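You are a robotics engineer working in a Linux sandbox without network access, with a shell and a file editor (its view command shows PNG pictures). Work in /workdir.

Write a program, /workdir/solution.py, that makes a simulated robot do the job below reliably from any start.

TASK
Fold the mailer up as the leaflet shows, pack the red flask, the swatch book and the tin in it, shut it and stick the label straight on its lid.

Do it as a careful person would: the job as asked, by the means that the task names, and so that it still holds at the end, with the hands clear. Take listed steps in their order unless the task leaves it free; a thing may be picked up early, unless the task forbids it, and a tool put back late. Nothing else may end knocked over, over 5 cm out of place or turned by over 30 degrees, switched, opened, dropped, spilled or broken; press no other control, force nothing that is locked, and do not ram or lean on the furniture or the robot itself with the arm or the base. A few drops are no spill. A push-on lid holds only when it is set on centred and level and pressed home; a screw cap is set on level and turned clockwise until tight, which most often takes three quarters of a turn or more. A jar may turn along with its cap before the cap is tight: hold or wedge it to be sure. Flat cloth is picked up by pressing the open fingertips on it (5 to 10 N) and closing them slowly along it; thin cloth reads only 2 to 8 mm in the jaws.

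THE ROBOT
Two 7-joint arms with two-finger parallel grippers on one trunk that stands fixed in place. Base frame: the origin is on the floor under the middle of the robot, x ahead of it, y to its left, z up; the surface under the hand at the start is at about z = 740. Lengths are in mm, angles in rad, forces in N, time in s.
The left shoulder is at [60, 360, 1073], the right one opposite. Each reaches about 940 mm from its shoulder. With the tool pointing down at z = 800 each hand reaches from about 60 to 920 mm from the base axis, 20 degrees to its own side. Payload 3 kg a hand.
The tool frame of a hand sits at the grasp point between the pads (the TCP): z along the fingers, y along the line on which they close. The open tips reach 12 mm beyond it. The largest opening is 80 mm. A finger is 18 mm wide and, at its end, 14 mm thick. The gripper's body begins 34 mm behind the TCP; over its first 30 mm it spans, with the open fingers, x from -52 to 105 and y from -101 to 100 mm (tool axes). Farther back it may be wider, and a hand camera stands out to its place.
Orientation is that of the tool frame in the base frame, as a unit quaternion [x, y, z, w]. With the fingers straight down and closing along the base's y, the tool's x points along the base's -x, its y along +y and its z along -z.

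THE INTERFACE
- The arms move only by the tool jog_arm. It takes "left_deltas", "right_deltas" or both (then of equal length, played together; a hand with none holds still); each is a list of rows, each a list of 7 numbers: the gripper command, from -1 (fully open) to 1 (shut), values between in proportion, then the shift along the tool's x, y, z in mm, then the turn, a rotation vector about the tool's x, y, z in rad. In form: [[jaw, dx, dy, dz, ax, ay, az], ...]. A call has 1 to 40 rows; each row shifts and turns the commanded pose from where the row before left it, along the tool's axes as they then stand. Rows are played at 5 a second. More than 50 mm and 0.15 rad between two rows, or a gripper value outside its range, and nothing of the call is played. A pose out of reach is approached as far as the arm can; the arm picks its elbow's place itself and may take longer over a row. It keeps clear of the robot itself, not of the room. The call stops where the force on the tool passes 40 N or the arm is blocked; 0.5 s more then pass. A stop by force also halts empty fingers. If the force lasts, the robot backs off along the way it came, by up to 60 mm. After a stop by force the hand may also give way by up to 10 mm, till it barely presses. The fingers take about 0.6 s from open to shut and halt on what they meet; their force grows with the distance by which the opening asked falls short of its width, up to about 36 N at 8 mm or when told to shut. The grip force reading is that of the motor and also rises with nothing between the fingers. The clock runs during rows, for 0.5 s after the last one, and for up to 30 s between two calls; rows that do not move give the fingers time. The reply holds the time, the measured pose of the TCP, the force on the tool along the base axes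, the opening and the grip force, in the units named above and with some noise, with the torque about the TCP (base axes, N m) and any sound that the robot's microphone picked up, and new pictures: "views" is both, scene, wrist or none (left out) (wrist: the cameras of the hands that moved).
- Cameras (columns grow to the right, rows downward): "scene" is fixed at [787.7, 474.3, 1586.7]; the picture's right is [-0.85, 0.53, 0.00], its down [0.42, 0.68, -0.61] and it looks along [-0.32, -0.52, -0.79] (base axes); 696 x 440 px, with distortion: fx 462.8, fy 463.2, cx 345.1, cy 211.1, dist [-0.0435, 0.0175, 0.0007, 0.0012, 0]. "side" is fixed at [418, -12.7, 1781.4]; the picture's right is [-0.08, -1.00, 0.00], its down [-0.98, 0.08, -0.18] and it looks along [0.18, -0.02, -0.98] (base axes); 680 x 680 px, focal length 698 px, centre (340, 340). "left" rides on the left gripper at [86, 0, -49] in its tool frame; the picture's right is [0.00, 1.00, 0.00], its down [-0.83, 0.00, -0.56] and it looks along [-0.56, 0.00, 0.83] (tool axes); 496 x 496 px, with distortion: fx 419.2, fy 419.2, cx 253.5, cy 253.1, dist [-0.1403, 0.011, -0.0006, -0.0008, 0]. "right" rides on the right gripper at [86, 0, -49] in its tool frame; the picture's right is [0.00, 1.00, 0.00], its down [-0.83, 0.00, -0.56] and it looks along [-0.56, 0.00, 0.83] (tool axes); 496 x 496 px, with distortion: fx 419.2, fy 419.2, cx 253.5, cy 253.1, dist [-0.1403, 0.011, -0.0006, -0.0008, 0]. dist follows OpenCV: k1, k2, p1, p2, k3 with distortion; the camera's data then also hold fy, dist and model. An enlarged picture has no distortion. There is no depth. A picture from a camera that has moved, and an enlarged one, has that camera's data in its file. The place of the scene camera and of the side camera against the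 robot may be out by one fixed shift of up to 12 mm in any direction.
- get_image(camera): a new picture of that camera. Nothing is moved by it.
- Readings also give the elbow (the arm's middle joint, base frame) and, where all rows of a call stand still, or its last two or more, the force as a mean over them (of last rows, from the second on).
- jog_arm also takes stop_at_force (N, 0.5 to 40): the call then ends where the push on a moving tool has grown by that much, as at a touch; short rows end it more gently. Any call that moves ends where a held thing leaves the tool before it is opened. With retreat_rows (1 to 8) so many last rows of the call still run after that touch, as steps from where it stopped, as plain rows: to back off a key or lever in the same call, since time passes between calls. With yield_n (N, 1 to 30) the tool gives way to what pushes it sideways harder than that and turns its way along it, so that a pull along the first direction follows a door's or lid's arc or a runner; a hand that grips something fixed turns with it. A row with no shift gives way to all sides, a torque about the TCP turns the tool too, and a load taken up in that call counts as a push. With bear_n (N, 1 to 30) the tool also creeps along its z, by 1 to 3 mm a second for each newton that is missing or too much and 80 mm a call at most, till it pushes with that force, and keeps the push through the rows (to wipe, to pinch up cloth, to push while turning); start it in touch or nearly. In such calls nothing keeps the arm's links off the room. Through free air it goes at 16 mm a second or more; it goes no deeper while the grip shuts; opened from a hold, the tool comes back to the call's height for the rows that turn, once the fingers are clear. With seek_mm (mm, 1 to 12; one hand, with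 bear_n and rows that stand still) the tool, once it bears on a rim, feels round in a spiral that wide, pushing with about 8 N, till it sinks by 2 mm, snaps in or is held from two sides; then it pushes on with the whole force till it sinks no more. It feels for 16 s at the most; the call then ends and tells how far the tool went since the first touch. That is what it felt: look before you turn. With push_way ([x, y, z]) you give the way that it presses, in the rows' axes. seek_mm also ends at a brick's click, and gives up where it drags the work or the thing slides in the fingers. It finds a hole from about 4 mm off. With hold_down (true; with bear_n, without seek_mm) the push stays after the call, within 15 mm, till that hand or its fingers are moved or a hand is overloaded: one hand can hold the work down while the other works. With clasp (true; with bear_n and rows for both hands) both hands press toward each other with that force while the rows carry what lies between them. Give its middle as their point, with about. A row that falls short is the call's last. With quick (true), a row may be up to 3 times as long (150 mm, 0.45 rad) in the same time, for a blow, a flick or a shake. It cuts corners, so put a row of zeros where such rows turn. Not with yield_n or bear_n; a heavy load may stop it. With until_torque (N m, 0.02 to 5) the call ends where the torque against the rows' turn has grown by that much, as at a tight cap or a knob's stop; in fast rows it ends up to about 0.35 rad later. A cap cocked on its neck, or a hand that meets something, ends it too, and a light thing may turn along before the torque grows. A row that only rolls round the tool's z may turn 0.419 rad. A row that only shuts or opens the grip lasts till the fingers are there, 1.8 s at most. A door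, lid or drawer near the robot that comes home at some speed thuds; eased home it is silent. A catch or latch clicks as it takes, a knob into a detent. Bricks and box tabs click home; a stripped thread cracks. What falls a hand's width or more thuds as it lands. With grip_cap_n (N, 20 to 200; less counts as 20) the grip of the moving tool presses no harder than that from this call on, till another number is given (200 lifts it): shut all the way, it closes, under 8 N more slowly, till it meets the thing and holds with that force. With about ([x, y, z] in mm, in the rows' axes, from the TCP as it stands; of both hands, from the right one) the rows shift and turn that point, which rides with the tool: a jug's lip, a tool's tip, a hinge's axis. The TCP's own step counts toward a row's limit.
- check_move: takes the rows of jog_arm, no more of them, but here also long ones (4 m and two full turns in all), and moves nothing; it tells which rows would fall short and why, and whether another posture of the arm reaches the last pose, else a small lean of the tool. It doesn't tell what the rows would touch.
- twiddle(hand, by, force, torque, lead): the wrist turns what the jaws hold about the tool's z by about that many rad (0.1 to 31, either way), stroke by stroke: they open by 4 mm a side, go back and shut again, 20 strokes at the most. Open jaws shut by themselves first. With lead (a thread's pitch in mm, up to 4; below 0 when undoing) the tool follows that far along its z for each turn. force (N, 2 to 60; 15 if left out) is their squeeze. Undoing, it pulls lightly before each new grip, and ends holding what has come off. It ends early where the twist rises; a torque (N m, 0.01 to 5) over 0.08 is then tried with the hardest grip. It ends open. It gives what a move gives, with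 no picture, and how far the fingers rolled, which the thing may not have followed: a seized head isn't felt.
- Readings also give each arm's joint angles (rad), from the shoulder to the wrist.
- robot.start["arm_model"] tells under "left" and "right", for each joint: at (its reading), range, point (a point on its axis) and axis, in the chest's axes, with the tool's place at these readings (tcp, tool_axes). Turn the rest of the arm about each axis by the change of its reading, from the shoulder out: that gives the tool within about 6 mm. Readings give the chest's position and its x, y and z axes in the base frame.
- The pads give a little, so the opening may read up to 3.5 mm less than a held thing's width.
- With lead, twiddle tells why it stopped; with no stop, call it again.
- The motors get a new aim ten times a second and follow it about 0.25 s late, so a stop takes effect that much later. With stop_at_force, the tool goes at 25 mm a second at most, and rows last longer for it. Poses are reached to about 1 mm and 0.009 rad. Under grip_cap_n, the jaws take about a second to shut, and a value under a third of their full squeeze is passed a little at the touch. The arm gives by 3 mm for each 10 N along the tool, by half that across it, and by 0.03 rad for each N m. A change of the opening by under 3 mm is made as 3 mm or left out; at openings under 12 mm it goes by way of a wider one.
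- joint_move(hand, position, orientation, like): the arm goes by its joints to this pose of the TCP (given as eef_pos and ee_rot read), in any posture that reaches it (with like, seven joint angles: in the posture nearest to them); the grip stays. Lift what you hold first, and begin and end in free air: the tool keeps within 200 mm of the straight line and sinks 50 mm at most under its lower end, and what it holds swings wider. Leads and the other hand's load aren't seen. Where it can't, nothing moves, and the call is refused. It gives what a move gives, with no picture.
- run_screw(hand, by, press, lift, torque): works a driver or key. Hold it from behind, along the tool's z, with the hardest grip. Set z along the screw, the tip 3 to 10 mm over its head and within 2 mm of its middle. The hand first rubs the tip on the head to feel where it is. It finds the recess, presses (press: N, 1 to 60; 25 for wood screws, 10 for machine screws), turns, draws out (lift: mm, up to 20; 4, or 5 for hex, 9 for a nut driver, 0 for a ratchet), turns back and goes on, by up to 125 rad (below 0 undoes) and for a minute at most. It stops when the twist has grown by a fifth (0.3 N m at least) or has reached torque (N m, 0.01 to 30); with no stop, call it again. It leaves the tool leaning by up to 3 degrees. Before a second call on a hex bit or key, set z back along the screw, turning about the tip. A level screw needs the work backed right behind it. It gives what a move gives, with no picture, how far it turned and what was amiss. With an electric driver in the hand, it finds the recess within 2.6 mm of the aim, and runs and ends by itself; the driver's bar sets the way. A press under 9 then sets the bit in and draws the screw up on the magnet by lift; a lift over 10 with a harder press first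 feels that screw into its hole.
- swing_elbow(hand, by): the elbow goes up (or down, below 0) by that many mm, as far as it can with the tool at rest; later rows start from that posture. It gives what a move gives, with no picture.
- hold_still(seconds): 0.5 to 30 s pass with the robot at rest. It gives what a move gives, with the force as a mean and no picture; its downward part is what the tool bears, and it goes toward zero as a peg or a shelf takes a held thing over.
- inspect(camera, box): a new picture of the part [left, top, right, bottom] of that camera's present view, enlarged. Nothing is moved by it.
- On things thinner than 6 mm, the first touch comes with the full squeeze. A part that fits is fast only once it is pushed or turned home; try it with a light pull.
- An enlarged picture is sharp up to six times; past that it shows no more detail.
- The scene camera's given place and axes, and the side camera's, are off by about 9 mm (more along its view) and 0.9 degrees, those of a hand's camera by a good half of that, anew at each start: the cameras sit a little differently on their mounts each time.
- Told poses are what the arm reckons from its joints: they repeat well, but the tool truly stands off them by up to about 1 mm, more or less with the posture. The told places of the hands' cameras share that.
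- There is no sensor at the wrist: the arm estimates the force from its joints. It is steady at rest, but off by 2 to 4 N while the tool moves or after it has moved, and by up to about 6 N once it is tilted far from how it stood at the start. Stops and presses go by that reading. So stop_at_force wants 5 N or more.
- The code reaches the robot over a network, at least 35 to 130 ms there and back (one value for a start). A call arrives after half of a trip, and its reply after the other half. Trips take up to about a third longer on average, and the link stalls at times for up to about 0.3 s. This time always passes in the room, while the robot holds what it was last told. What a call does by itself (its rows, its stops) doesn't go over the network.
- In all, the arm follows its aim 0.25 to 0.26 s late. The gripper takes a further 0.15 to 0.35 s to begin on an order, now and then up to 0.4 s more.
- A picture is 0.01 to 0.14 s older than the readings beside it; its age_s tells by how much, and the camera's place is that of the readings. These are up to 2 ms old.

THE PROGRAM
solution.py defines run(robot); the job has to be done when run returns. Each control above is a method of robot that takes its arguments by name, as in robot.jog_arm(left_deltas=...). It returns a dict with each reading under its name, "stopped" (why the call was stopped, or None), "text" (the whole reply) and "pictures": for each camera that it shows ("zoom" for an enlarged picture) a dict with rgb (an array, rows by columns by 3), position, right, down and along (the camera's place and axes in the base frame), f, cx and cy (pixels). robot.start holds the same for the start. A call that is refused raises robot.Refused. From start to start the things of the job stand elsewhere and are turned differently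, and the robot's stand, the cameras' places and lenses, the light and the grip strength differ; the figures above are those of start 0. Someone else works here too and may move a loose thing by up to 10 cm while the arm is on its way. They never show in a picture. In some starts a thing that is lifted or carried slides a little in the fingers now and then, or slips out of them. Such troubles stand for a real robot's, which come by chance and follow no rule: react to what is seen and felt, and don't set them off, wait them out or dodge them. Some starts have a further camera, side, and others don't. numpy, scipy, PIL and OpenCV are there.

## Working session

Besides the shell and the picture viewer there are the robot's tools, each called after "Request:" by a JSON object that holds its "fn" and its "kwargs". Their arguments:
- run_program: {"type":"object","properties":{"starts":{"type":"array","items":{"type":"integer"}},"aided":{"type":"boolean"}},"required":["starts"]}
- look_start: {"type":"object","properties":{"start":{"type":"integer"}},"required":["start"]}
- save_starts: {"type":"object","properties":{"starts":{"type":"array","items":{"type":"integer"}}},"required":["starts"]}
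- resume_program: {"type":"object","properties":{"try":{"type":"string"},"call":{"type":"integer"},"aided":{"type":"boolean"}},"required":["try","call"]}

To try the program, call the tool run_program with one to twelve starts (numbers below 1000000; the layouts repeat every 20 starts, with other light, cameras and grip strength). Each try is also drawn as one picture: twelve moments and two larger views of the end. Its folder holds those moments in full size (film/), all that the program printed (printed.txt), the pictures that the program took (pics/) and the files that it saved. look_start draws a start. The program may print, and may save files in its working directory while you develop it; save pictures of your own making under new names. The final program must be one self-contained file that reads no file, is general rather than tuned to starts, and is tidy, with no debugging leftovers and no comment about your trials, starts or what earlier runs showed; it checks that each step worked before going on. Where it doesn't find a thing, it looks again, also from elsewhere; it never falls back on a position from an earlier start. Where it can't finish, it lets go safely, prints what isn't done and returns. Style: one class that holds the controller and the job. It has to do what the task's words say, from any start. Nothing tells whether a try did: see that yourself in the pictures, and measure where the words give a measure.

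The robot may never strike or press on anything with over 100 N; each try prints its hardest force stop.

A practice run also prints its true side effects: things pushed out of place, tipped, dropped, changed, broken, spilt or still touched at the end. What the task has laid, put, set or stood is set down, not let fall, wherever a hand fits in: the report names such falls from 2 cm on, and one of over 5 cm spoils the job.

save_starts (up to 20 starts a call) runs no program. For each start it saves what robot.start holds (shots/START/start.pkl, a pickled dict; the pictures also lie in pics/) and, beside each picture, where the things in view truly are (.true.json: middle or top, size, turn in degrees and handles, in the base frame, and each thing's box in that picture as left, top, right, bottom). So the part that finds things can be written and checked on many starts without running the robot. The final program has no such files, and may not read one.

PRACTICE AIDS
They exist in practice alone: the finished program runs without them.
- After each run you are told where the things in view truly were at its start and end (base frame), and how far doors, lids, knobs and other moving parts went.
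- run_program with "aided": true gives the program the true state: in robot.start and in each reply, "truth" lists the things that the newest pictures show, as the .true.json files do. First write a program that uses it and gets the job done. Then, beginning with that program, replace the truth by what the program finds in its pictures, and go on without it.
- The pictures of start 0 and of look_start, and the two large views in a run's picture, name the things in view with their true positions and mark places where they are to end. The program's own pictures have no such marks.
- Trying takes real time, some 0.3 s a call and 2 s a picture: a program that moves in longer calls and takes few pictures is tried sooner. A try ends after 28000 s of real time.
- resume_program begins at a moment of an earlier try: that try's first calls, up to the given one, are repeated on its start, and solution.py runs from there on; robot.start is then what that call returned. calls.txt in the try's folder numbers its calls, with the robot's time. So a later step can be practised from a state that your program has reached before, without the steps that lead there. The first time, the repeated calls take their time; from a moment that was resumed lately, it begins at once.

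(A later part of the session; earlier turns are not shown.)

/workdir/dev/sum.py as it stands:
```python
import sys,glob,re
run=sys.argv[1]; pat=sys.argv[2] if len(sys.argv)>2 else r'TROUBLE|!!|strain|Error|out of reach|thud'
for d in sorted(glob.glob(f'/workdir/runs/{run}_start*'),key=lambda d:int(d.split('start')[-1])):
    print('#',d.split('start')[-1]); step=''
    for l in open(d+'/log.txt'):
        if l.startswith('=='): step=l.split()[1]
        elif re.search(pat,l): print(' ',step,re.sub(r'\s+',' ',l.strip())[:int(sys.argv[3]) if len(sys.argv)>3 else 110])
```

Request:
{"fn": "run_program", "kwargs": {"starts": [84,88,89,91,93,135,96,97,98,119,102,103], "aided": true}}

```text
start 84: the program ran to its end; ended at 1243 s after 625 calls; force stops 0; side effects: none; picture: runs/117_start84/film.png
truly, at the start (base frame, mm): mailer middle [432.0, -154.0, 742.0], turned -79.0 degrees; red flask middle [437.0, 213.0, 749.0], turned -77.0 degrees; mailer inside top [436.0, -153.0, 743.0], turned -79.0 degrees; swatch book middle [513.0, 75.0, 748.0], turned 156.0 degrees; tin middle [394.0, 128.0, 749.0], turned 77.0 degrees; label middle [508.0, -448.0, 815.0], turned -61.0 degrees; label feeder middle [548.0, -426.0, 777.0], turned -61.0 degrees; mailer right back ear middle [535.0, -250.0, 742.0], turned to -0.0 degrees (shut 90.0, open 0.0); mailer right lid wing middle [616.0, -221.0, 742.0], turned to 0.0 degrees (shut 90.0, open 0.0); mailer left lid wing middle [576.0, -21.0, 742.0], turned to 0.0 degrees (shut 90.0, open 0.0); mailer right inner wall middle [467.0, -332.0, 742.0], turned to 0.0 degrees (shut 90.0, open 0.0); mailer right wall top middle [461.0, -303.0, 742.0], turned to -0.0 degrees (shut 90.0, open 0.0); mailer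 right outer wall middle [455.0, -272.0, 742.0], turned to 0.0 degrees (shut 90.0, open 0.0); mailer left back ear middle [491.0, -25.0, 742.0], turned to -0.0 degrees (shut 90.0, open 0.0); mailer left inner wall middle [397.0, 25.0, 742.0], turned to 0.0 degrees (shut 90.0, open 0.0); mailer left wall top middle [402.0, -5.0, 742.0], turned to -0.0 degrees (shut 90.0, open 0.0)
truly, at the end (base frame, mm): mailer middle [448.0, 8.0, 741.0], turned -115.0 degrees; red flask middle [472.0, 51.0, 752.0], turned 58.0 degrees; mailer inside top [452.0, 7.0, 743.0], turned -115.0 degrees; swatch book middle [429.0, -36.0, 751.0], turned 65.0 degrees; tin middle [436.0, 9.0, 752.0], turned 77.0 degrees; label middle [436.0, -8.0, 796.0], turned -115.0 degrees; case cover middle [413.0, 600.0, 788.0], turned -90.0 degrees; label feeder middle [548.0, -426.0, 777.0], turned -61.0 degrees; short divider middle [540.0, 600.0, 768.0], turned -90.0 degrees; short divider middle [570.0, 600.0, 768.0], turned -90.0 degrees
truly, parts that move: mailer right back ear turns from 90 (shut) to 0 (open) degrees: -0 at the start, -20.3 to 140.8 on the way, 89.5 at the end; mailer right lid wing turns from 90 (shut) to 0 (open) degrees: 0 at the start, 0 to 162.3 on the way, 97.2 at the end; mailer left lid wing turns from 90 (shut) to 0 (open) degrees: 0 at the start, -0.5 to 160.1 on the way, 95.6 at the end; mailer right inner wall turns from 90 (shut) to 0 (open) degrees: 0 at the start, 0 to 121.4 on the way, 92 at the end; mailer right wall top turns from 90 (shut) to 0 (open) degrees: -0 at the start, -0 to 89.4 on the way, 87.3 at the end; mailer right outer wall turns from 90 (shut) to 0 (open) degrees: 0 at the start, 0 to 90.5 on the way, 89.5 at the end; mailer left back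 ear turns from 90 (shut) to 0 (open) degrees: -0 at the start, -20.3 to 141.1 on the way, 89.5 at the end; mailer left inner wall turns from 90 (shut) to 0 (open) degrees: 0 at the start, 0 to 107.9 on the way, 89.9 at the end
The mailer is folded, packed, shut and labelled.

start 88: the program ran to its end; ended at 1214 s after 615 calls; force stops 0; side effects: none; picture: runs/117_start88/film.png
truly, at the start (base frame, mm): mailer middle [395.0, -37.0, 742.0], turned -104.0 degrees; red flask middle [326.0, 192.0, 749.0], turned -82.0 degrees; mailer inside top [399.0, -38.0, 743.0], turned -104.0 degrees; swatch book middle [539.0, 206.0, 748.0], turned -167.0 degrees; tin middle [553.0, 74.0, 749.0], turned -110.0 degrees; label middle [421.0, -436.0, 815.0], turned -97.0 degrees; label feeder middle [466.0, -442.0, 777.0], turned -97.0 degrees; mailer right lid wing middle [533.0, -176.0, 742.0], turned to 0.0 degrees (shut 90.0, open 0.0); mailer right back ear middle [448.0, -168.0, 742.0], turned to -0.0 degrees (shut 90.0, open 0.0); mailer tuck flap middle [633.0, -95.0, 741.0], turned to -0.0 degrees (shut 90.0, open 0.0); mailer lid middle [556.0, -76.0, 742.0], turned to 0.0 degrees (shut 90.0, open 0.0); mailer right inner wall middle [351.0, -213.0, 742.0], turned to 0.0 degrees (shut 90.0, open 0.0); mailer right wall top middle [358.0, -184.0, 742.0], turned to -0.0 degrees (shut 90.0, open 0.0); mailer right outer wall middle [366.0, -154.0, 742.0], turned to 0.0 degrees (shut 90.0, open 0.0); mailer left inner wall middle [438.0, 140.0, 742.0], turned to 0.0 degrees (shut 90.0, open 0.0); mailer back wall middle [477.0, -57.0, 742.0], turned to -0.1 degrees (shut 90.0, open 0.0)
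truly, at the end (base frame, mm): mailer middle [439.0, -134.0, 741.0], turned -86.0 degrees; red flask middle [434.0, -86.0, 752.0], turned -86.0 degrees; mailer inside top [443.0, -134.0, 743.0], turned -86.0 degrees; swatch book middle [443.0, -183.0, 751.0], turned -86.0 degrees; tin middle [427.0, -140.0, 752.0], turned -99.0 degrees; label middle [436.0, -158.0, 796.0], turned -87.0 degrees; label feeder middle [466.0, -442.0, 777.0], turned -97.0 degrees; short divider middle [490.0, 600.0, 768.0], turned -90.0 degrees; short divider middle [520.0, 600.0, 768.0], turned -90.0 degrees; case cover middle [363.0, 600.0, 788.0], turned -90.0 degrees; short divider middle [550.0, 600.0, 768.0], turned -90.0 degrees; long divider middle [580.0, 600.0, 768.0], turned -90.0 degrees; mailer right wall top middle [445.0, -224.0, 797.0], turned to 87.6 degrees (shut 90.0, open 0.0); mailer right outer wall middle [446.0, -227.0, 769.0], turned to 89.5 degrees (shut 90.0, open 0.0); mailer right back ear middle [476.0, -222.0, 767.0], turned to 89.5 degrees (shut 90.0, open 0.0); mailer right inner wall middle [445.0, -220.0, 770.0], turned to 91.7 degrees (shut 90.0, open 0.0)
truly, parts that move: mailer right lid wing turns from 90 (shut) to 0 (open) degrees: 0 at the start, 0 to 159.6 on the way, 95.2 at the end; mailer right back ear turns from 90 (shut) to 0 (open) degrees: -0 at the start, -26.2 to 136.7 on the way, 89.5 at the end; mailer tuck flap turns from 90 (shut) to 0 (open) degrees: -0 at the start, -1.2 to 121.1 on the way, 88 at the end; mailer lid turns from 90 (shut) to 0 (open) degrees: 0 at the start, -36.5 to 91.5 on the way, 91.5 at the end; mailer right inner wall turns from 90 (shut) to 0 (open) degrees: 0 at the start, 0 to 121.2 on the way, 91.7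 at the end; mailer right wall top turns from 90 (shut) to 0 (open) degrees: -0 at the start, -0 to 89.6 on the way, 87.6 at the end; mailer right outer wall turns from 90 (shut) to 0 (open) degrees: 0 at the start, 0 to 90.5 on the way, 89.5 at the end; mailer left inner wall turns from 90 (shut) to 0 (open) degrees: 0 at the start, 0 to 99.3 on the way, 88.7 at the end
The mailer is folded, packed, shut and labelled.

start 89: the program ran to its end; ended at 1213 s after 592 calls; force stops 0; side effects: none; picture: runs/117_start89/film.png
truly, at the start (base frame, mm): mailer middle [481.0, 54.0, 741.0], turned -94.0 degrees; red flask middle [348.0, 179.0, 749.0], turned 140.0 degrees; mailer inside top [485.0, 53.0, 743.0], turned -94.0 degrees; swatch book middle [406.0, 342.0, 748.0], turned 98.0 degrees; tin middle [611.0, 351.0, 749.0], turned -1.0 degrees; label middle [544.0, -384.0, 815.0], turned -53.0 degrees; mailer left inner wall middle [494.0, 235.0, 741.0], turned to 0.0 degrees (shut 90.0, open 0.0); mailer left wall top middle [492.0, 205.0, 741.0], turned to 0.0 degrees (shut 90.0, open 0.0); mailer left back ear middle [572.0, 162.0, 741.0], turned to 0.0 degrees (shut 90.0, open 0.0); mailer left outer wall middle [490.0, 174.0, 741.0], turned to -0.0 degrees (shut 90.0, open 0.0); mailer right inner wall middle [467.0, -128.0, 741.0], turned to 0.0 degrees (shut 90.0, open 0.0); mailer right wall top middle [469.0, -98.0, 741.0], turned to 0.0 degrees (shut 90.0, open 0.0); mailer right back ear middle [555.0, -67.0, 741.0], turned to 0.0 degrees (shut 90.0, open 0.0); mailer right outer wall middle [472.0, -67.0, 741.0], turned to -0.0 degrees (shut 90.0, open 0.0); mailer left lid wing middle [656.0, 143.0, 741.0], turned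 to 0.0 degrees (shut 90.0, open 0.0); short divider middle [570.0, 650.0, 768.0], turned -90.0 degrees
truly, at the end (base frame, mm): mailer middle [499.0, 33.0, 741.0], turned -93.0 degrees; red flask middle [503.0, 81.0, 752.0], turned 81.0 degrees; mailer inside top [503.0, 33.0, 743.0], turned -93.0 degrees; swatch book middle [497.0, -15.0, 751.0], turned 88.0 degrees; tin middle [488.0, 30.0, 752.0], turned -4.0 degrees; label middle [493.0, 8.0, 796.0], turned -93.0 degrees; case cover middle [413.0, 650.0, 788.0], turned -90.0 degrees; label feeder middle [580.0, -357.0, 777.0], turned -53.0 degrees; short divider middle [570.0, 650.0, 768.0], turned -90.0 degrees; short divider middle [600.0, 650.0, 768.0], turned -90.0 degrees; long divider middle [660.0, 650.0, 768.0], turned -90.0 degrees; white plug middle [564.0, -720.0, 747.0], turned -90.0 degrees; white lead middle [435.0, -745.0, 743.0]; white plug middle [564.0, -770.0, 747.0], turned -90.0 degrees; mailer left wall top middle [504.0, 124.0, 797.0], turned to 89.5 degrees (shut 90.0, open 0.0)
truly, parts that move: mailer left inner wall turns from 90 (shut) to 0 (open) degrees: 0 at the start, 0 to 109.7 on the way, 89.7 at the end; mailer left wall top turns from 90 (shut) to 0 (open) degrees: 0 at the start, 0 to 99.3 on the way, 89.5 at the end; mailer left back ear turns from 90 (shut) to 0 (open) degrees: 0 at the start, -23.4 to 140.4 on the way, 89.5 at the end; mailer left outer wall turns from 90 (shut) to 0 (open) degrees: -0 at the start, -0 to 90.5 on the way, 89.5 at the end; mailer right inner wall turns from 90 (shut) to 0 (open) degrees: 0 at the start, 0 to 122.3 on the way, 91.7 at the end; mailer right wall top turns from 90 (shut) to 0 (open) degrees: 0 at the start, 0 to 89.7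 on the way, 87.5 at the end; mailer right back ear turns from 90 (shut) to 0 (open) degrees: 0 at the start, -23.4 to 138.1 on the way, 89.5 at the end; mailer right outer wall turns from 90 (shut) to 0 (open) degrees: -0 at the start, -0 to 90.5 on the way, 89.5 at the end
The mailer is folded, packed, shut and labelled.

start 91: the program ran to its end; ended at 1258 s after 644 calls; force stops 1, the hardest at 40 N; side effects: none; picture: runs/117_start91/film.png
truly, at the start (base frame, mm): mailer middle [490.0, -27.0, 741.0], turned -103.0 degrees; red flask middle [548.0, 296.0, 749.0], turned 57.0 degrees; mailer inside top [494.0, -28.0, 743.0], turned -103.0 degrees; swatch book middle [666.0, 191.0, 748.0], turned -134.0 degrees; tin middle [761.0, 270.0, 749.0], turned 21.0 degrees; label middle [506.0, -383.0, 815.0], turned -75.0 degrees; mailer right lid wing middle [630.0, -165.0, 741.0], turned to 0.0 degrees (shut 90.0, open 0.0); mailer right back ear middle [544.0, -158.0, 741.0], turned to 0.0 degrees (shut 90.0, open 0.0); mailer lid middle [652.0, -65.0, 741.0], turned to -0.0 degrees (shut 90.0, open 0.0); mailer tuck flap middle [728.0, -83.0, 741.0], turned to -0.0 degrees (shut 90.0, open 0.0); mailer back wall middle [572.0, -46.0, 741.0], turned to -0.0 degrees (shut 90.0, open 0.0); label feeder middle [550.0, -371.0, 777.0], turned -75.0 degrees; mailer left inner wall middle [531.0, 150.0, 741.0], turned to 0.0 degrees (shut 90.0, open 0.0); mailer right outer wall middle [462.0, -145.0, 741.0], turned to -0.0 degrees (shut 90.0, open 0.0); mailer right wall top middle [455.0, -175.0, 741.0], turned to 0.0 degrees (shut 90.0, open 0.0); mailer right inner wall middle [448.0, -205.0, 741.0], turned to 0.0 degrees (shut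 90.0, open 0.0)
truly, at the end (base frame, mm): mailer middle [572.0, -3.0, 741.0], turned -101.0 degrees; red flask middle [587.0, 42.0, 752.0], turned 72.0 degrees; mailer inside top [576.0, -4.0, 743.0], turned -101.0 degrees; swatch book middle [566.0, -52.0, 751.0], turned -100.0 degrees; tin middle [562.0, -6.0, 752.0], turned 40.0 degrees; label middle [563.0, -26.0, 796.0], turned -101.0 degrees; case cover middle [513.0, 650.0, 788.0], turned -90.0 degrees; label feeder middle [550.0, -371.0, 777.0], turned -75.0 degrees; short divider middle [640.0, 650.0, 768.0], turned -90.0 degrees; short divider middle [670.0, 650.0, 768.0], turned -90.0 degrees; short divider middle [700.0, 650.0, 768.0], turned -90.0 degrees; white lead middle [535.0, -745.0, 743.0]; long divider middle [730.0, 650.0, 768.0], turned -90.0 degrees; white plug middle [664.0, -720.0, 747.0], turned -90.0 degrees; long divider middle [760.0, 650.0, 768.0], turned -90.0 degrees; white plug middle [664.0, -770.0, 747.0], turned -90.0 degrees
truly, parts that move: mailer right lid wing turns from 90 (shut) to 0 (open) degrees: 0 at the start, 0 to 158.8 on the way, 94.4 at the end; mailer right back ear turns from 90 (shut) to 0 (open) degrees: 0 at the start, -21 to 138.1 on the way, 89.5 at the end; mailer lid turns from 90 (shut) to 0 (open) degrees: -0 at the start, -31.5 to 91.5 on the way, 91.5 at the end; mailer tuck flap turns from 90 (shut) to 0 (open) degrees: -0 at the start, -1.1 to 119.6 on the way, 88 at the end; mailer back wall turns from 90 (shut) to 0 (open) degrees: -0 at the start, -0 to 143.8 on the way, 90.9 at the end; mailer left inner wall turns from 90 (shut) to 0 (open) degrees: 0 at the start, 0 to 108.6 on the way, 90.4 at the end; mailer right outer wall turns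 from 90 (shut) to 0 (open) degrees: -0 at the start, -0 to 90.5 on the way, 89.5 at the end; mailer right wall top turns from 90 (shut) to 0 (open) degrees: 0 at the start, 0 to 89.7 on the way, 87.5 at the end
The mailer is folded, packed, shut and labelled.

start 93: the program ran to its end; ended at 1231 s after 617 calls; force stops 0; side effects: none; picture: runs/117_start93/film.png
truly, at the start (base frame, mm): mailer middle [552.0, 94.0, 742.0], turned -100.0 degrees; red flask middle [508.0, 267.0, 752.0], turned 2.0 degrees; mailer inside top [556.0, 94.0, 743.0], turned -100.0 degrees; swatch book middle [583.0, 389.0, 748.0], turned 172.0 degrees; tin middle [742.0, 285.0, 749.0], turned 13.0 degrees; label middle [555.0, -352.0, 815.0], turned -113.0 degrees; mailer left front ear middle [490.0, 221.0, 741.0], turned to -0.0 degrees (shut 90.0, open 0.0); mailer left inner wall middle [582.0, 274.0, 741.0], turned to 0.0 degrees (shut 90.0, open 0.0); mailer left wall top middle [577.0, 244.0, 741.0], turned to 0.0 degrees (shut 90.0, open 0.0); mailer left outer wall middle [572.0, 214.0, 742.0], turned to -0.0 degrees (shut 90.0, open 0.0); mailer right inner wall middle [522.0, -85.0, 741.0], turned to 0.0 degrees (shut 90.0, open 0.0); mailer right wall top middle [527.0, -55.0, 741.0], turned to 0.0 degrees (shut 90.0, open 0.0); mailer right outer wall middle [532.0, -25.0, 741.0], turned to 0.0 degrees (shut 90.0, open 0.0); mailer right back ear middle [615.0, -32.0, 741.0], turned to 0.0 degrees (shut 90.0, open 0.0); mailer front wall middle [470.0, 108.0, 742.0], turned to 0.0 degrees (shut 90.0, open 0.0); mailer right front ear middle [452.0, -5.0, 742.0], turned to -0.0 degrees (shut 90.0, open 0.0)
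truly, at the end (base frame, mm): mailer middle [574.0, 35.0, 741.0], turned -101.0 degrees; red flask middle [585.0, 82.0, 752.0], turned 74.0 degrees; mailer inside top [578.0, 34.0, 743.0], turned -101.0 degrees; swatch book middle [567.0, -13.0, 751.0], turned -100.0 degrees; tin middle [564.0, 33.0, 752.0], turned 32.0 degrees; label middle [566.0, 15.0, 796.0], turned -101.0 degrees; label feeder middle [596.0, -369.0, 777.0], turned -113.0 degrees; case cover middle [563.0, 700.0, 788.0], turned -90.0 degrees; white lead middle [585.0, -695.0, 743.0]; short divider middle [690.0, 700.0, 768.0], turned -90.0 degrees; white plug middle [714.0, -670.0, 747.0], turned -90.0 degrees; short divider middle [720.0, 700.0, 768.0], turned -90.0 degrees; short divider middle [750.0, 700.0, 768.0], turned -90.0 degrees; white plug middle [714.0, -720.0, 747.0], turned -90.0 degrees; long divider middle [780.0, 700.0, 768.0], turned -90.0 degrees
truly, parts that move: mailer left front ear turns from 90 (shut) to 0 (open) degrees: -0 at the start, -3.8 to 133.1 on the way, 89.5 at the end; mailer left inner wall turns from 90 (shut) to 0 (open) degrees: 0 at the start, 0 to 109 on the way, 89.9 at the end; mailer left wall top turns from 90 (shut) to 0 (open) degrees: 0 at the start, 0 to 99.2 on the way, 89.3 at the end; mailer left outer wall turns from 90 (shut) to 0 (open) degrees: -0 at the start, -0 to 90.5 on the way, 89.5 at the end; mailer right inner wall turns from 90 (shut) to 0 (open) degrees: 0 at the start, 0 to 121.5 on the way, 92 at the end; mailer right wall top turns from 90 (shut) to 0 (open) degrees: 0 at the start, 0 to 89.6 on the way, 87.2 at the end; mailer right outer wall turns from 90 (shut) to 0 (open) degrees: 0 at the start, 0 to 90.5 on the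 way, 89.5 at the end; mailer right back ear turns from 90 (shut) to 0 (open) degrees: 0 at the start, -17.7 to 138.6 on the way, 89.5 at the end
The mailer is folded, packed, shut and labelled.

start 135: the program ran to its end; ended at 1261 s after 626 calls; force stops 0; side effects: none; picture: runs/117_start135/film.png
truly, at the start (base frame, mm): mailer middle [340.0, -38.0, 741.0], turned -90.0 degrees; red flask middle [578.0, 169.0, 749.0], turned -79.0 degrees; mailer inside top [344.0, -38.0, 743.0], turned -90.0 degrees; swatch book middle [379.0, 303.0, 748.0], turned 18.0 degrees; tin middle [633.0, 291.0, 749.0], turned 9.0 degrees; label middle [498.0, -296.0, 815.0], turned -93.0 degrees; mailer leaflet middle [800.0, -96.0, 873.0], turned -91.0 degrees; label feeder middle [543.0, -298.0, 777.0], turned -93.0 degrees; mailer right lid wing middle [507.0, -141.0, 741.0], turned to 0.0 degrees (shut 90.0, open 0.0); mailer tuck flap middle [586.0, -39.0, 741.0], turned to -0.0 degrees (shut 90.0, open 0.0); mailer lid middle [507.0, -39.0, 741.0], turned to -0.0 degrees (shut 90.0, open 0.0); mailer right back ear middle [422.0, -153.0, 741.0], turned to 0.0 degrees (shut 90.0, open 0.0); mailer back wall middle [425.0, -38.0, 741.0], turned to -0.0 degrees (shut 90.0, open 0.0); mailer left lid wing middle [509.0, 63.0, 741.0], turned to 0.0 degrees (shut 90.0, open 0.0); mailer left inner wall middle [342.0, 145.0, 741.0], turned to 0.0 degrees (shut 90.0, open 0.0); mailer left back ear middle [424.0, 77.0, 741.0], turned to 0.0 degrees (shut 90.0, open 0.0)
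truly, at the end (base frame, mm): mailer middle [494.0, 81.0, 741.0], turned -105.0 degrees; red flask middle [510.0, 126.0, 752.0], turned -105.0 degrees; mailer inside top [498.0, 80.0, 743.0], turned -105.0 degrees; swatch book middle [485.0, 33.0, 751.0], turned -104.0 degrees; tin middle [484.0, 79.0, 752.0], turned 23.0 degrees; label middle [484.0, 62.0, 796.0], turned -106.0 degrees; short divider middle [490.0, 700.0, 768.0], turned -90.0 degrees; label feeder middle [543.0, -298.0, 777.0], turned -93.0 degrees; short divider middle [520.0, 700.0, 768.0], turned -90.0 degrees; white plug middle [514.0, -670.0, 747.0], turned -90.0 degrees; case cover middle [363.0, 700.0, 788.0], turned -90.0 degrees; short divider middle [550.0, 700.0, 768.0], turned -90.0 degrees; long divider middle [580.0, 700.0, 768.0], turned -90.0 degrees; long divider middle [610.0, 700.0, 768.0], turned -90.0 degrees; white lead middle [385.0, -695.0, 743.0]; white plug middle [514.0, -720.0, 747.0], turned -90.0 degrees
truly, parts that move: mailer right lid wing turns from 90 (shut) to 0 (open) degrees: 0 at the start, 0 to 160.5 on the way, 95.6 at the end; mailer tuck flap turns from 90 (shut) to 0 (open) degrees: -0 at the start, -1.2 to 118.5 on the way, 88 at the end; mailer lid turns from 90 (shut) to 0 (open) degrees: -0 at the start, -36.2 to 91.5 on the way, 91.5 at the end; mailer right back ear turns from 90 (shut) to 0 (open) degrees: 0 at the start, -26.1 to 139.9 on the way, 89.5 at the end; mailer back wall turns from 90 (shut) to 0 (open) degrees: -0 at the start, -0 to 145.6 on the way, 90.9 at the end; mailer left lid wing turns from 90 (shut) to 0 (open) degrees: 0 at the start, -0.6 to 157.9 on the way, 94.3 at the end; mailer left inner wall turns from 90 (shut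) to 0 (open) degrees: 0 at the start, 0 to 108.8 on the way, 90 at the end; mailer left back ear turns from 90 (shut) to 0 (open) degrees: 0 at the start, -26.1 to 140.8 on the way, 89.5 at the end
The mailer is folded, packed, shut and labelled.

start 96: the program ran to its end; ended at 1193 s after 590 calls; force stops 0; side effects: none; picture: runs/117_start96/film.png
truly, at the start (base frame, mm): mailer middle [364.0, -5.0, 741.0], turned -105.0 degrees; red flask middle [509.0, 312.0, 749.0], turned -167.0 degrees; mailer inside top [368.0, -6.0, 743.0], turned -105.0 degrees; swatch book middle [512.0, 443.0, 748.0], turned 175.0 degrees; tin middle [400.0, 291.0, 749.0], turned 143.0 degrees; label middle [537.0, -234.0, 815.0], turned -121.0 degrees; mailer back wall middle [446.0, -27.0, 741.0], turned to -0.0 degrees (shut 90.0, open 0.0); mailer lid middle [525.0, -49.0, 741.0], turned to -0.0 degrees (shut 90.0, open 0.0); mailer left lid wing middle [553.0, 50.0, 741.0], turned to 0.0 degrees (shut 90.0, open 0.0); mailer right lid wing middle [499.0, -147.0, 741.0], turned to 0.0 degrees (shut 90.0, open 0.0); mailer left back ear middle [474.0, 84.0, 741.0], turned to 0.0 degrees (shut 90.0, open 0.0); mailer tuck flap middle [601.0, -69.0, 741.0], turned to -0.0 degrees (shut 90.0, open 0.0); mailer right back ear middle [414.0, -137.0, 741.0], turned to 0.0 degrees (shut 90.0, open 0.0); mailer left outer wall middle [396.0, 112.0, 741.0], turned to -0.0 degrees (shut 90.0, open 0.0); mailer right outer wall middle [333.0, -122.0, 741.0], turned to -0.0 degrees (shut 90.0, open 0.0); mailer left wall top middle [404.0, 142.0, 741.0], turned to 0.0 degrees (shut 90.0, open 0.0)
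truly, at the end (base frame, mm): mailer middle [483.0, 141.0, 741.0], turned -85.0 degrees; red flask middle [482.0, 188.0, 752.0], turned 89.0 degrees; mailer inside top [487.0, 141.0, 743.0], turned -85.0 degrees; swatch book middle [490.0, 92.0, 751.0], turned -84.0 degrees; tin middle [473.0, 136.0, 752.0], turned -152.0 degrees; label middle [480.0, 119.0, 796.0], turned -85.0 degrees; white plug middle [514.0, -620.0, 747.0], turned -90.0 degrees; white plug middle [514.0, -670.0, 747.0], turned -90.0 degrees; white lead middle [385.0, -645.0, 743.0]; mailer left wall top middle [475.0, 231.0, 797.0], turned to 89.8 degrees (shut 90.0, open 0.0); label feeder middle [575.0, -257.0, 777.0], turned -121.0 degrees; case cover middle [363.0, 750.0, 788.0], turned -90.0 degrees; mailer left outer wall middle [475.0, 234.0, 769.0], turned to 89.5 degrees (shut 90.0, open 0.0); mailer left back ear middle [506.0, 234.0, 767.0], turned to 89.5 degrees (shut 90.0, open 0.0); mailer left inner wall middle [475.0, 227.0, 770.0], turned to 89.5 degrees (shut 90.0, open 0.0); mailer left lid wing middle [476.0, 221.0, 774.0], turned to 96.3 degrees (shut 90.0, open 0.0)
truly, parts that move: mailer back wall turns from 90 (shut) to 0 (open) degrees: -0 at the start, -0.1 to 145.7 on the way, 90.9 at the end; mailer lid turns from 90 (shut) to 0 (open) degrees: -0 at the start, -36.5 to 91.5 on the way, 91.5 at the end; mailer left lid wing turns from 90 (shut) to 0 (open) degrees: 0 at the start, 0 to 158.3 on the way, 96.3 at the end; mailer right lid wing turns from 90 (shut) to 0 (open) degrees: 0 at the start, 0 to 159.2 on the way, 95.2 at the end; mailer left back ear turns from 90 (shut) to 0 (open) degrees: 0 at the start, -26.5 to 137.5 on the way, 89.5 at the end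; mailer tuck flap turns from 90 (shut) to 0 (open) degrees: -0 at the start, -1.3 to 119.6 on the way, 88 at the end; mailer right back ear turns from 90 (shut) to 0 (open) degrees: 0 at the start, -26.5 to 137.4 on the way, 89.5 at the end; mailer left outer wall turns from 90 (shut) to 0 (open) degrees: -0 at the start, -0 to 90.5 on the way, 89.5 at the end
The mailer is folded, packed, shut and labelled.

start 97: the program ran to its end; ended at 1240 s after 621 calls; force stops 0; side effects: none; picture: runs/117_start97/film.png
truly, at the start (base frame, mm): mailer middle [417.0, -7.0, 741.0], turned -108.0 degrees; red flask middle [538.0, 257.0, 749.0], turned -94.0 degrees; mailer inside top [421.0, -8.0, 743.0], turned -108.0 degrees; swatch book middle [334.0, 380.0, 748.0], turned -27.0 degrees; tin middle [549.0, 364.0, 749.0], turned -99.0 degrees; label middle [553.0, -294.0, 815.0], turned -108.0 degrees; mailer back wall middle [497.0, -33.0, 741.0], turned to -0.0 degrees (shut 90.0, open 0.0); mailer lid middle [575.0, -59.0, 741.0], turned to -0.0 degrees (shut 90.0, open 0.0); mailer right back ear middle [460.0, -142.0, 741.0], turned to 0.0 degrees (shut 90.0, open 0.0); mailer right lid wing middle [544.0, -156.0, 741.0], turned to 0.0 degrees (shut 90.0, open 0.0); mailer right outer wall middle [379.0, -121.0, 741.0], turned to -0.0 degrees (shut 90.0, open 0.0); mailer left back ear middle [532.0, 76.0, 741.0], turned to 0.0 degrees (shut 90.0, open 0.0); mailer left lid wing middle [608.0, 37.0, 741.0], turned to 0.0 degrees (shut 90.0, open 0.0); mailer right wall top middle [369.0, -151.0, 741.0], turned to 0.0 degrees (shut 90.0, open 0.0); mailer left outer wall middle [455.0, 108.0, 741.0], turned to -0.0 degrees (shut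 90.0, open 0.0); mailer front wall middle [338.0, 20.0, 741.0], turned to 0.0 degrees (shut 90.0, open 0.0)
truly, at the end (base frame, mm): mailer middle [482.0, 92.0, 741.0], turned -93.0 degrees; red flask middle [485.0, 139.0, 752.0], turned -93.0 degrees; mailer inside top [486.0, 92.0, 743.0], turned -93.0 degrees; swatch book middle [479.0, 42.0, 751.0], turned 88.0 degrees; label middle [476.0, 71.0, 796.0], turned -93.0 degrees; white plug middle [514.0, -620.0, 747.0], turned -90.0 degrees; white plug middle [514.0, -670.0, 747.0], turned -90.0 degrees; white lead middle [385.0, -645.0, 743.0]; label feeder middle [596.0, -308.0, 777.0], turned -109.0 degrees; short divider middle [490.0, 750.0, 768.0], turned -90.0 degrees; short divider middle [520.0, 750.0, 768.0], turned -90.0 degrees; case cover middle [363.0, 750.0, 788.0], turned -90.0 degrees; short divider middle [550.0, 750.0, 768.0], turned -90.0 degrees; long divider middle [580.0, 750.0, 768.0], turned -90.0 degrees; long divider middle [610.0, 750.0, 768.0], turned -90.0 degrees; mailer left wall top middle [487.0, 182.0, 797.0], turned to 89.1 degrees (shut 90.0, open 0.0)
truly, parts that move: mailer back wall turns from 90 (shut) to 0 (open) degrees: -0 at the start, -0 to 145.8 on the way, 90.9 at the end; mailer lid turns from 90 (shut) to 0 (open) degrees: -0 at the start, -36.9 to 91.5 on the way, 91.5 at the end; mailer right back ear turns from 90 (shut) to 0 (open) degrees: 0 at the start, -26.6 to 139.7 on the way, 89.5 at the end; mailer right lid wing turns from 90 (shut) to 0 (open) degrees: 0 at the start, 0 to 158.9 on the way, 94.7 at the end; mailer right outer wall turns from 90 (shut) to 0 (open) degrees: -0 at the start, -0 to 90.5 on the way, 89.5 at the end; mailer left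 back ear turns from 90 (shut) to 0 (open) degrees: 0 at the start, -26.6 to 137.2 on the way, 89.5 at the end; mailer left lid wing turns from 90 (shut) to 0 (open) degrees: 0 at the start, 0 to 159.7 on the way, 95.5 at the end; mailer right wall top turns from 90 (shut) to 0 (open) degrees: 0 at the start, 0 to 90 on the way, 87.5 at the end
The mailer is folded, packed, shut and labelled.

start 98: the program ran to its end; ended at 1188 s after 613 calls; force stops 0; side effects: none; picture: runs/117_start98/film.png
truly, at the start (base frame, mm): mailer middle [542.0, 18.0, 742.0], turned -149.0 degrees; red flask middle [513.0, 276.0, 749.0], turned 25.0 degrees; mailer inside top [544.0, 15.0, 743.0], turned -149.0 degrees; swatch book middle [590.0, 340.0, 748.0], turned 2.0 degrees; tin middle [415.0, 385.0, 749.0], turned -53.0 degrees; label middle [451.0, -357.0, 815.0], turned -65.0 degrees; mailer left front ear middle [598.0, 148.0, 742.0], turned to -0.0 degrees (shut 90.0, open 0.0); mailer lid middle [627.0, -125.0, 742.0], turned to 0.0 degrees (shut 90.0, open 0.0); mailer right lid wing middle [540.0, -178.0, 742.0], turned to -0.0 degrees (shut 90.0, open 0.0); mailer tuck flap middle [667.0, -192.0, 741.0], turned to 0.0 degrees (shut 90.0, open 0.0); mailer back wall middle [585.0, -54.0, 742.0], turned to -0.1 degrees (shut 90.0, open 0.0); mailer front wall middle [499.0, 90.0, 742.0], turned to -0.0 degrees (shut 90.0, open 0.0); label feeder middle [491.0, -338.0, 777.0], turned -65.0 degrees; mailer right back ear middle [486.0, -112.0, 742.0], turned to -0.0 degrees (shut 90.0, open 0.0); mailer left lid wing middle [715.0, -74.0, 742.0], turned to 0.0 degrees (shut 90.0, open 0.0); mailer left back ear middle [683.0, 6.0,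 742.0], turned to -0.0 degrees (shut 90.0, open 0.0)
truly, at the end (base frame, mm): mailer middle [535.0, 23.0, 741.0], turned -100.0 degrees; red flask middle [544.0, 69.0, 752.0], turned 73.0 degrees; mailer inside top [538.0, 22.0, 743.0], turned -100.0 degrees; swatch book middle [527.0, -26.0, 751.0], turned 80.0 degrees; label middle [526.0, 3.0, 796.0], turned -101.0 degrees; label feeder middle [491.0, -338.0, 777.0], turned -65.0 degrees; case cover middle [463.0, 700.0, 788.0], turned -90.0 degrees; white lead middle [485.0, -695.0, 743.0]; short divider middle [590.0, 700.0, 768.0], turned -90.0 degrees; white plug middle [614.0, -670.0, 747.0], turned -90.0 degrees; short divider middle [620.0, 700.0, 768.0], turned -90.0 degrees; short divider middle [650.0, 700.0, 768.0], turned -90.0 degrees; white plug middle [614.0, -720.0, 747.0], turned -90.0 degrees; long divider middle [680.0, 700.0, 768.0], turned -90.0 degrees; long divider middle [710.0, 700.0, 768.0], turned -90.0 degrees
truly, parts that move: mailer left front ear turns from 90 (shut) to 0 (open) degrees: -0 at the start, -3.6 to 134.6 on the way, 89.5 at the end; mailer lid turns from 90 (shut) to 0 (open) degrees: 0 at the start, -33.1 to 91.5 on the way, 91.5 at the end; mailer right lid wing turns from 90 (shut) to 0 (open) degrees: -0 at the start, -0.4 to 158 on the way, 94.1 at the end; mailer tuck flap turns from 90 (shut) to 0 (open) degrees: 0 at the start, -1.4 to 119.8 on the way, 88 at the end; mailer back wall turns from 90 (shut) to 0 (open) degrees: -0.1 at the start, -0.1 to 143.6 on the way, 90.9 at the end; mailer front wall turns from 90 (shut) to 0 (open) degrees: -0 at the start, -0 to 136.4 on the way, 89.4 at the end; mailer right back ear turns from 90 (shut) to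 0 (open) degrees: -0 at the start, -20.4 to 138.9 on the way, 89.5 at the end; mailer left lid wing turns from 90 (shut) to 0 (open) degrees: 0 at the start, -0.2 to 160.7 on the way, 96.1 at the end
The mailer is folded, packed, shut and labelled.

start 119: the program ran to its end; ended at 1154 s after 571 calls; force stops 0; side effects: none; picture: runs/117_start119/film.png
truly, at the start (base frame, mm): mailer middle [490.0, -49.0, 741.0], turned -105.0 degrees; red flask middle [392.0, 253.0, 749.0], turned 32.0 degrees; mailer inside top [494.0, -50.0, 743.0], turned -105.0 degrees; swatch book middle [707.0, 218.0, 748.0], turned 13.0 degrees; tin middle [562.0, 371.0, 749.0], turned 67.0 degrees; label middle [512.0, -343.0, 815.0], turned -105.0 degrees; mailer right outer wall middle [460.0, -166.0, 741.0], turned to -0.0 degrees (shut 90.0, open 0.0); mailer right wall top middle [452.0, -196.0, 741.0], turned to 0.0 degrees (shut 90.0, open 0.0); mailer right back ear middle [541.0, -181.0, 741.0], turned to 0.0 degrees (shut 90.0, open 0.0); mailer right inner wall middle [444.0, -225.0, 741.0], turned to 0.0 degrees (shut 90.0, open 0.0); label feeder middle [555.0, -355.0, 777.0], turned -105.0 degrees; mailer right front ear middle [381.0, -139.0, 741.0], turned to -0.0 degrees (shut 90.0, open 0.0); mailer right lid wing middle [627.0, -190.0, 741.0], turned to 0.0 degrees (shut 90.0, open 0.0); mailer back wall middle [572.0, -70.0, 741.0], turned to -0.0 degrees (shut 90.0, open 0.0); mailer left inner wall middle [536.0, 127.0, 741.0], turned to 0.0 degrees (shut 90.0, open 0.0); mailer front wall middle [409.0, -28.0, 741.0], turned to 0.0 degrees (shut 90.0, open 0.0)
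truly, at the end (base frame, mm): mailer middle [594.0, 0.0, 741.0], turned -98.0 degrees; red flask middle [603.0, 47.0, 752.0], turned 75.0 degrees; mailer inside top [598.0, -1.0, 743.0], turned -98.0 degrees; swatch book middle [586.0, -49.0, 751.0], turned 82.0 degrees; tin middle [582.0, -3.0, 752.0], turned 89.0 degrees; label middle [586.0, -22.0, 796.0], turned -98.0 degrees; label feeder middle [555.0, -355.0, 777.0], turned -105.0 degrees; case cover middle [463.0, 700.0, 788.0], turned -90.0 degrees; white lead middle [485.0, -695.0, 743.0]; white plug middle [614.0, -670.0, 747.0], turned -90.0 degrees; short divider middle [620.0, 700.0, 768.0], turned -90.0 degrees; short divider middle [650.0, 700.0, 768.0], turned -90.0 degrees; white plug middle [614.0, -720.0, 747.0], turned -90.0 degrees; long divider middle [680.0, 700.0, 768.0], turned -90.0 degrees; long divider middle [710.0, 700.0, 768.0], turned -90.0 degrees
truly, parts that move: mailer right outer wall turns from 90 (shut) to 0 (open) degrees: -0 at the start, -0 to 90.5 on the way, 89.5 at the end; mailer right wall top turns from 90 (shut) to 0 (open) degrees: 0 at the start, 0 to 89.7 on the way, 87.1 at the end; mailer right back ear turns from 90 (shut) to 0 (open) degrees: 0 at the start, -23.1 to 138.1 on the way, 89.5 at the end; mailer right inner wall turns from 90 (shut) to 0 (open) degrees: 0 at the start, 0 to 122.1 on the way, 92.1 at the end; mailer right front ear turns from 90 (shut) to 0 (open) degrees: -0 at the start, -5.6 to 135.6 on the way, 89.5 at the end; mailer right lid wing turns from 90 (shut) to 0 (open) degrees: 0 at the start, 0 to 159.7 on the way, 95.1 at the end; mailer back wall turns from 90 (shut) to 0 (open) degrees: -0 at the start, -0 to 144.6 on the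 way, 90.9 at the end; mailer left inner wall turns from 90 (shut) to 0 (open) degrees: 0 at the start, 0 to 108 on the way, 89.3 at the end
The mailer is folded, packed, shut and labelled.

start 102: the program ran to its end; ended at 1268 s after 622 calls; force stops 0; side effects: none; picture: runs/117_start102/film.png
truly, at the start (base frame, mm): mailer middle [415.0, -63.0, 742.0], turned -100.0 degrees; red flask middle [492.0, 134.0, 752.0], turned 63.0 degrees; mailer inside top [419.0, -63.0, 743.0], turned -100.0 degrees; swatch book middle [478.0, 263.0, 748.0], turned -120.0 degrees; tin middle [306.0, 137.0, 749.0], turned 10.0 degrees; label middle [554.0, -430.0, 815.0], turned -94.0 degrees; mailer left inner wall middle [445.0, 117.0, 742.0], turned to -0.0 degrees (shut 90.0, open 0.0); mailer left wall top middle [440.0, 87.0, 742.0], turned to -0.0 degrees (shut 90.0, open 0.0); mailer left back ear middle [515.0, 37.0, 741.0], turned to 0.0 degrees (shut 90.0, open 0.0); mailer right lid wing middle [563.0, -191.0, 741.0], turned to 0.0 degrees (shut 90.0, open 0.0); mailer left outer wall middle [435.0, 57.0, 742.0], turned to 0.0 degrees (shut 90.0, open 0.0); label feeder middle [599.0, -433.0, 777.0], turned -94.0 degrees; mailer right back ear middle [477.0, -190.0, 741.0], turned to 0.0 degrees (shut 90.0, open 0.0); mailer left lid wing middle [597.0, 10.0, 741.0], turned to 0.0 degrees (shut 90.0, open 0.0); mailer left front ear middle [352.0, 64.0, 742.0], turned to -0.0 degrees (shut 90.0, open 0.0); mailer lid middle [579.0, -91.0, 741.0], turned to -0.0 degrees (shut 90.0, open 0.0)
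truly, at the end (base frame, mm): mailer middle [474.0, -51.0, 741.0], turned -93.0 degrees; red flask middle [479.0, -4.0, 752.0], turned 81.0 degrees; mailer inside top [478.0, -51.0, 743.0], turned -93.0 degrees; swatch book middle [472.0, -100.0, 751.0], turned -92.0 degrees; tin middle [463.0, -54.0, 752.0], turned 7.0 degrees; label middle [468.0, -87.0, 796.0], turned -93.0 degrees; short divider middle [490.0, 600.0, 768.0], turned -90.0 degrees; short divider middle [520.0, 600.0, 768.0], turned -90.0 degrees; case cover middle [363.0, 600.0, 788.0], turned -90.0 degrees; label feeder middle [599.0, -433.0, 777.0], turned -94.0 degrees; short divider middle [550.0, 600.0, 768.0], turned -90.0 degrees; long divider middle [580.0, 600.0, 768.0], turned -90.0 degrees; long divider middle [610.0, 600.0, 768.0], turned -90.0 degrees; mailer right wall top middle [469.0, -141.0, 797.0], turned to 87.4 degrees (shut 90.0, open 0.0); mailer right outer wall middle [469.0, -144.0, 769.0], turned to 89.5 degrees (shut 90.0, open 0.0); mailer right back ear middle [500.0, -142.0, 767.0], turned to 89.5 degrees (shut 90.0, open 0.0)
truly, parts that move: mailer left inner wall turns from 90 (shut) to 0 (open) degrees: -0 at the start, -0 to 107.4 on the way, 89.9 at the end; mailer left wall top turns from 90 (shut) to 0 (open) degrees: -0 at the start, -0 to 99.5 on the way, 89.4 at the end; mailer left back ear turns from 90 (shut) to 0 (open) degrees: 0 at the start, -26 to 138.6 on the way, 89.5 at the end; mailer right lid wing turns from 90 (shut) to 0 (open) degrees: 0 at the start, 0 to 159.2 on the way, 95.1 at the end; mailer left outer wall turns from 90 (shut) to 0 (open) degrees: 0 at the start, 0 to 90.5 on the way, 89.5 at the end; mailer right back ear turns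 from 90 (shut) to 0 (open) degrees: 0 at the start, -26 to 140.3 on the way, 89.5 at the end; mailer left lid wing turns from 90 (shut) to 0 (open) degrees: 0 at the start, -0.3 to 158.8 on the way, 94.9 at the end; mailer left front ear turns from 90 (shut) to 0 (open) degrees: -0 at the start, -4.3 to 133.8 on the way, 89.5 at the end
The mailer is folded, packed, shut and labelled.

start 103: the program ran to its end; ended at 1205 s after 623 calls; force stops 0; side effects: none; picture: runs/117_start103/film.png
truly, at the start (base frame, mm): mailer middle [446.0, -42.0, 742.0], turned -106.0 degrees; red flask middle [393.0, 159.0, 749.0], turned 132.0 degrees; mailer inside top [450.0, -43.0, 743.0], turned -106.0 degrees; swatch book middle [437.0, 349.0, 748.0], turned 164.0 degrees; tin middle [550.0, 257.0, 749.0], turned -60.0 degrees; label middle [455.0, -382.0, 815.0], turned -53.0 degrees; mailer left inner wall middle [496.0, 133.0, 742.0], turned to 0.0 degrees (shut 90.0, open 0.0); mailer right back ear middle [494.0, -175.0, 742.0], turned to -0.0 degrees (shut 90.0, open 0.0); mailer right lid wing middle [579.0, -186.0, 742.0], turned to 0.0 degrees (shut 90.0, open 0.0); mailer right outer wall middle [413.0, -158.0, 742.0], turned to 0.0 degrees (shut 90.0, open 0.0); mailer left wall top middle [488.0, 104.0, 742.0], turned to -0.0 degrees (shut 90.0, open 0.0); mailer right wall top middle [404.0, -188.0, 742.0], turned to -0.0 degrees (shut 90.0, open 0.0); mailer back wall middle [527.0, -65.0, 742.0], turned to -0.1 degrees (shut 90.0, open 0.0); mailer right inner wall middle [396.0, -217.0, 742.0], turned to 0.0 degrees (shut 90.0, open 0.0); label feeder middle [491.0, -355.0, 777.0], turned -53.0 degrees; mailer lid middle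 [606.0, -87.0, 742.0], turned to 0.0 degrees (shut 90.0, open 0.0)
truly, at the end (base frame, mm): mailer middle [501.0, -53.0, 741.0], turned -91.0 degrees; red flask middle [504.0, -5.0, 752.0], turned 83.0 degrees; mailer inside top [505.0, -53.0, 743.0], turned -91.0 degrees; swatch book middle [502.0, -101.0, 751.0], turned 90.0 degrees; tin middle [490.0, -57.0, 752.0], turned 8.0 degrees; label middle [494.0, -75.0, 796.0], turned -91.0 degrees; case cover middle [413.0, 650.0, 788.0], turned -90.0 degrees; label feeder middle [491.0, -355.0, 777.0], turned -53.0 degrees; short divider middle [540.0, 650.0, 768.0], turned -90.0 degrees; short divider middle [570.0, 650.0, 768.0], turned -90.0 degrees; short divider middle [600.0, 650.0, 768.0], turned -90.0 degrees; long divider middle [630.0, 650.0, 768.0], turned -90.0 degrees; long divider middle [660.0, 650.0, 768.0], turned -90.0 degrees; white plug middle [564.0, -720.0, 747.0], turned -90.0 degrees; white lead middle [435.0, -745.0, 743.0]; white plug middle [564.0, -770.0, 747.0], turned -90.0 degrees
truly, parts that move: mailer left inner wall turns from 90 (shut) to 0 (open) degrees: 0 at the start, 0 to 99.8 on the way, 88.3 at the end; mailer right back ear turns from 90 (shut) to 0 (open) degrees: -0 at the start, -19.5 to 139.2 on the way, 89.5 at the end; mailer right lid wing turns from 90 (shut) to 0 (open) degrees: 0 at the start, -0.3 to 159.1 on the way, 94.8 at the end; mailer right outer wall turns from 90 (shut) to 0 (open) degrees: 0 at the start, 0 to 90.6 on the way, 89.5 at the end; mailer left wall top turns from 90 (shut) to 0 (open) degrees: -0 at the start, -0 to 99.3 on the way, 90.9 at the end; mailer right wall top turns from 90 (shut) to 0 (open) degrees: -0 at the start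, -0 to 89.1 on the way, 86.4 at the end; mailer back wall turns from 90 (shut) to 0 (open) degrees: -0.1 at the start, -0.1 to 143.2 on the way, 90.9 at the end; mailer right inner wall turns from 90 (shut) to 0 (open) degrees: 0 at the start, 0 to 124.8 on the way, 92.9 at the end
The mailer is folded, packed, shut and labelled.
```

```bash
cd /workdir; python dev/sum.py 117 'TROUBLE|NOT STILL|refused|BACKOFF|Traceback' 170; ls src; wc -l src/*.py dev/core.py solution.py
```

```text
# 84
  3 BACKOFF tin
# 88
# 89
# 91
  1 [53] t=85 TROUBLE stopped in row 2 (right hand): the force on the tool passed its limit at 40 N (t l:[ -28 -163 14] F[1 1 1] o80 r:[-29 47 18] F[0 1 1] o50 | err [-1.2 2.
# 93
  8 swing refused[394] left 21 it found no way there; nothing moved
  8 swing refused[395] left 21 it found no way there; nothing moved
  8 swing refused[396] left 21 it found no way there; nothing moved
  8 swing refused[397] left 21 it found no way there; nothing moved
  10 NOT STILL THERE ('swatch book', 'left')
  10 NOT STILL THERE ('swatch book', 'left')
# 96
# 97
# 98
# 102
# 103
  10 NOT STILL THERE ('swatch book', 'left')
# 119
# 135
10_head.py
15_const.py
20_geom.py
30_model.py
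35_things.py
40_zones.py
45_poses.py
50_motion.py
60_see.py
65_things.py
70_plan.py
75_items.py
80_fold.py
85_close.py
90_job.py
    35 src/10_head.py
    29 src/15_const.py
    94 src/20_geom.py
    68 src/30_model.py
    57 src/35_things.py
    78 src/40_zones.py
   247 src/45_poses.py
   333 src/50_motion.py
   188 src/60_see.py
    87 src/65_things.py
    81 src/70_plan.py
   194 src/75_items.py
   296 src/80_fold.py
   219 src/85_close.py
    46 src/90_job.py
  2052 dev/core.py
  2160 solution.py
  6264 total
```

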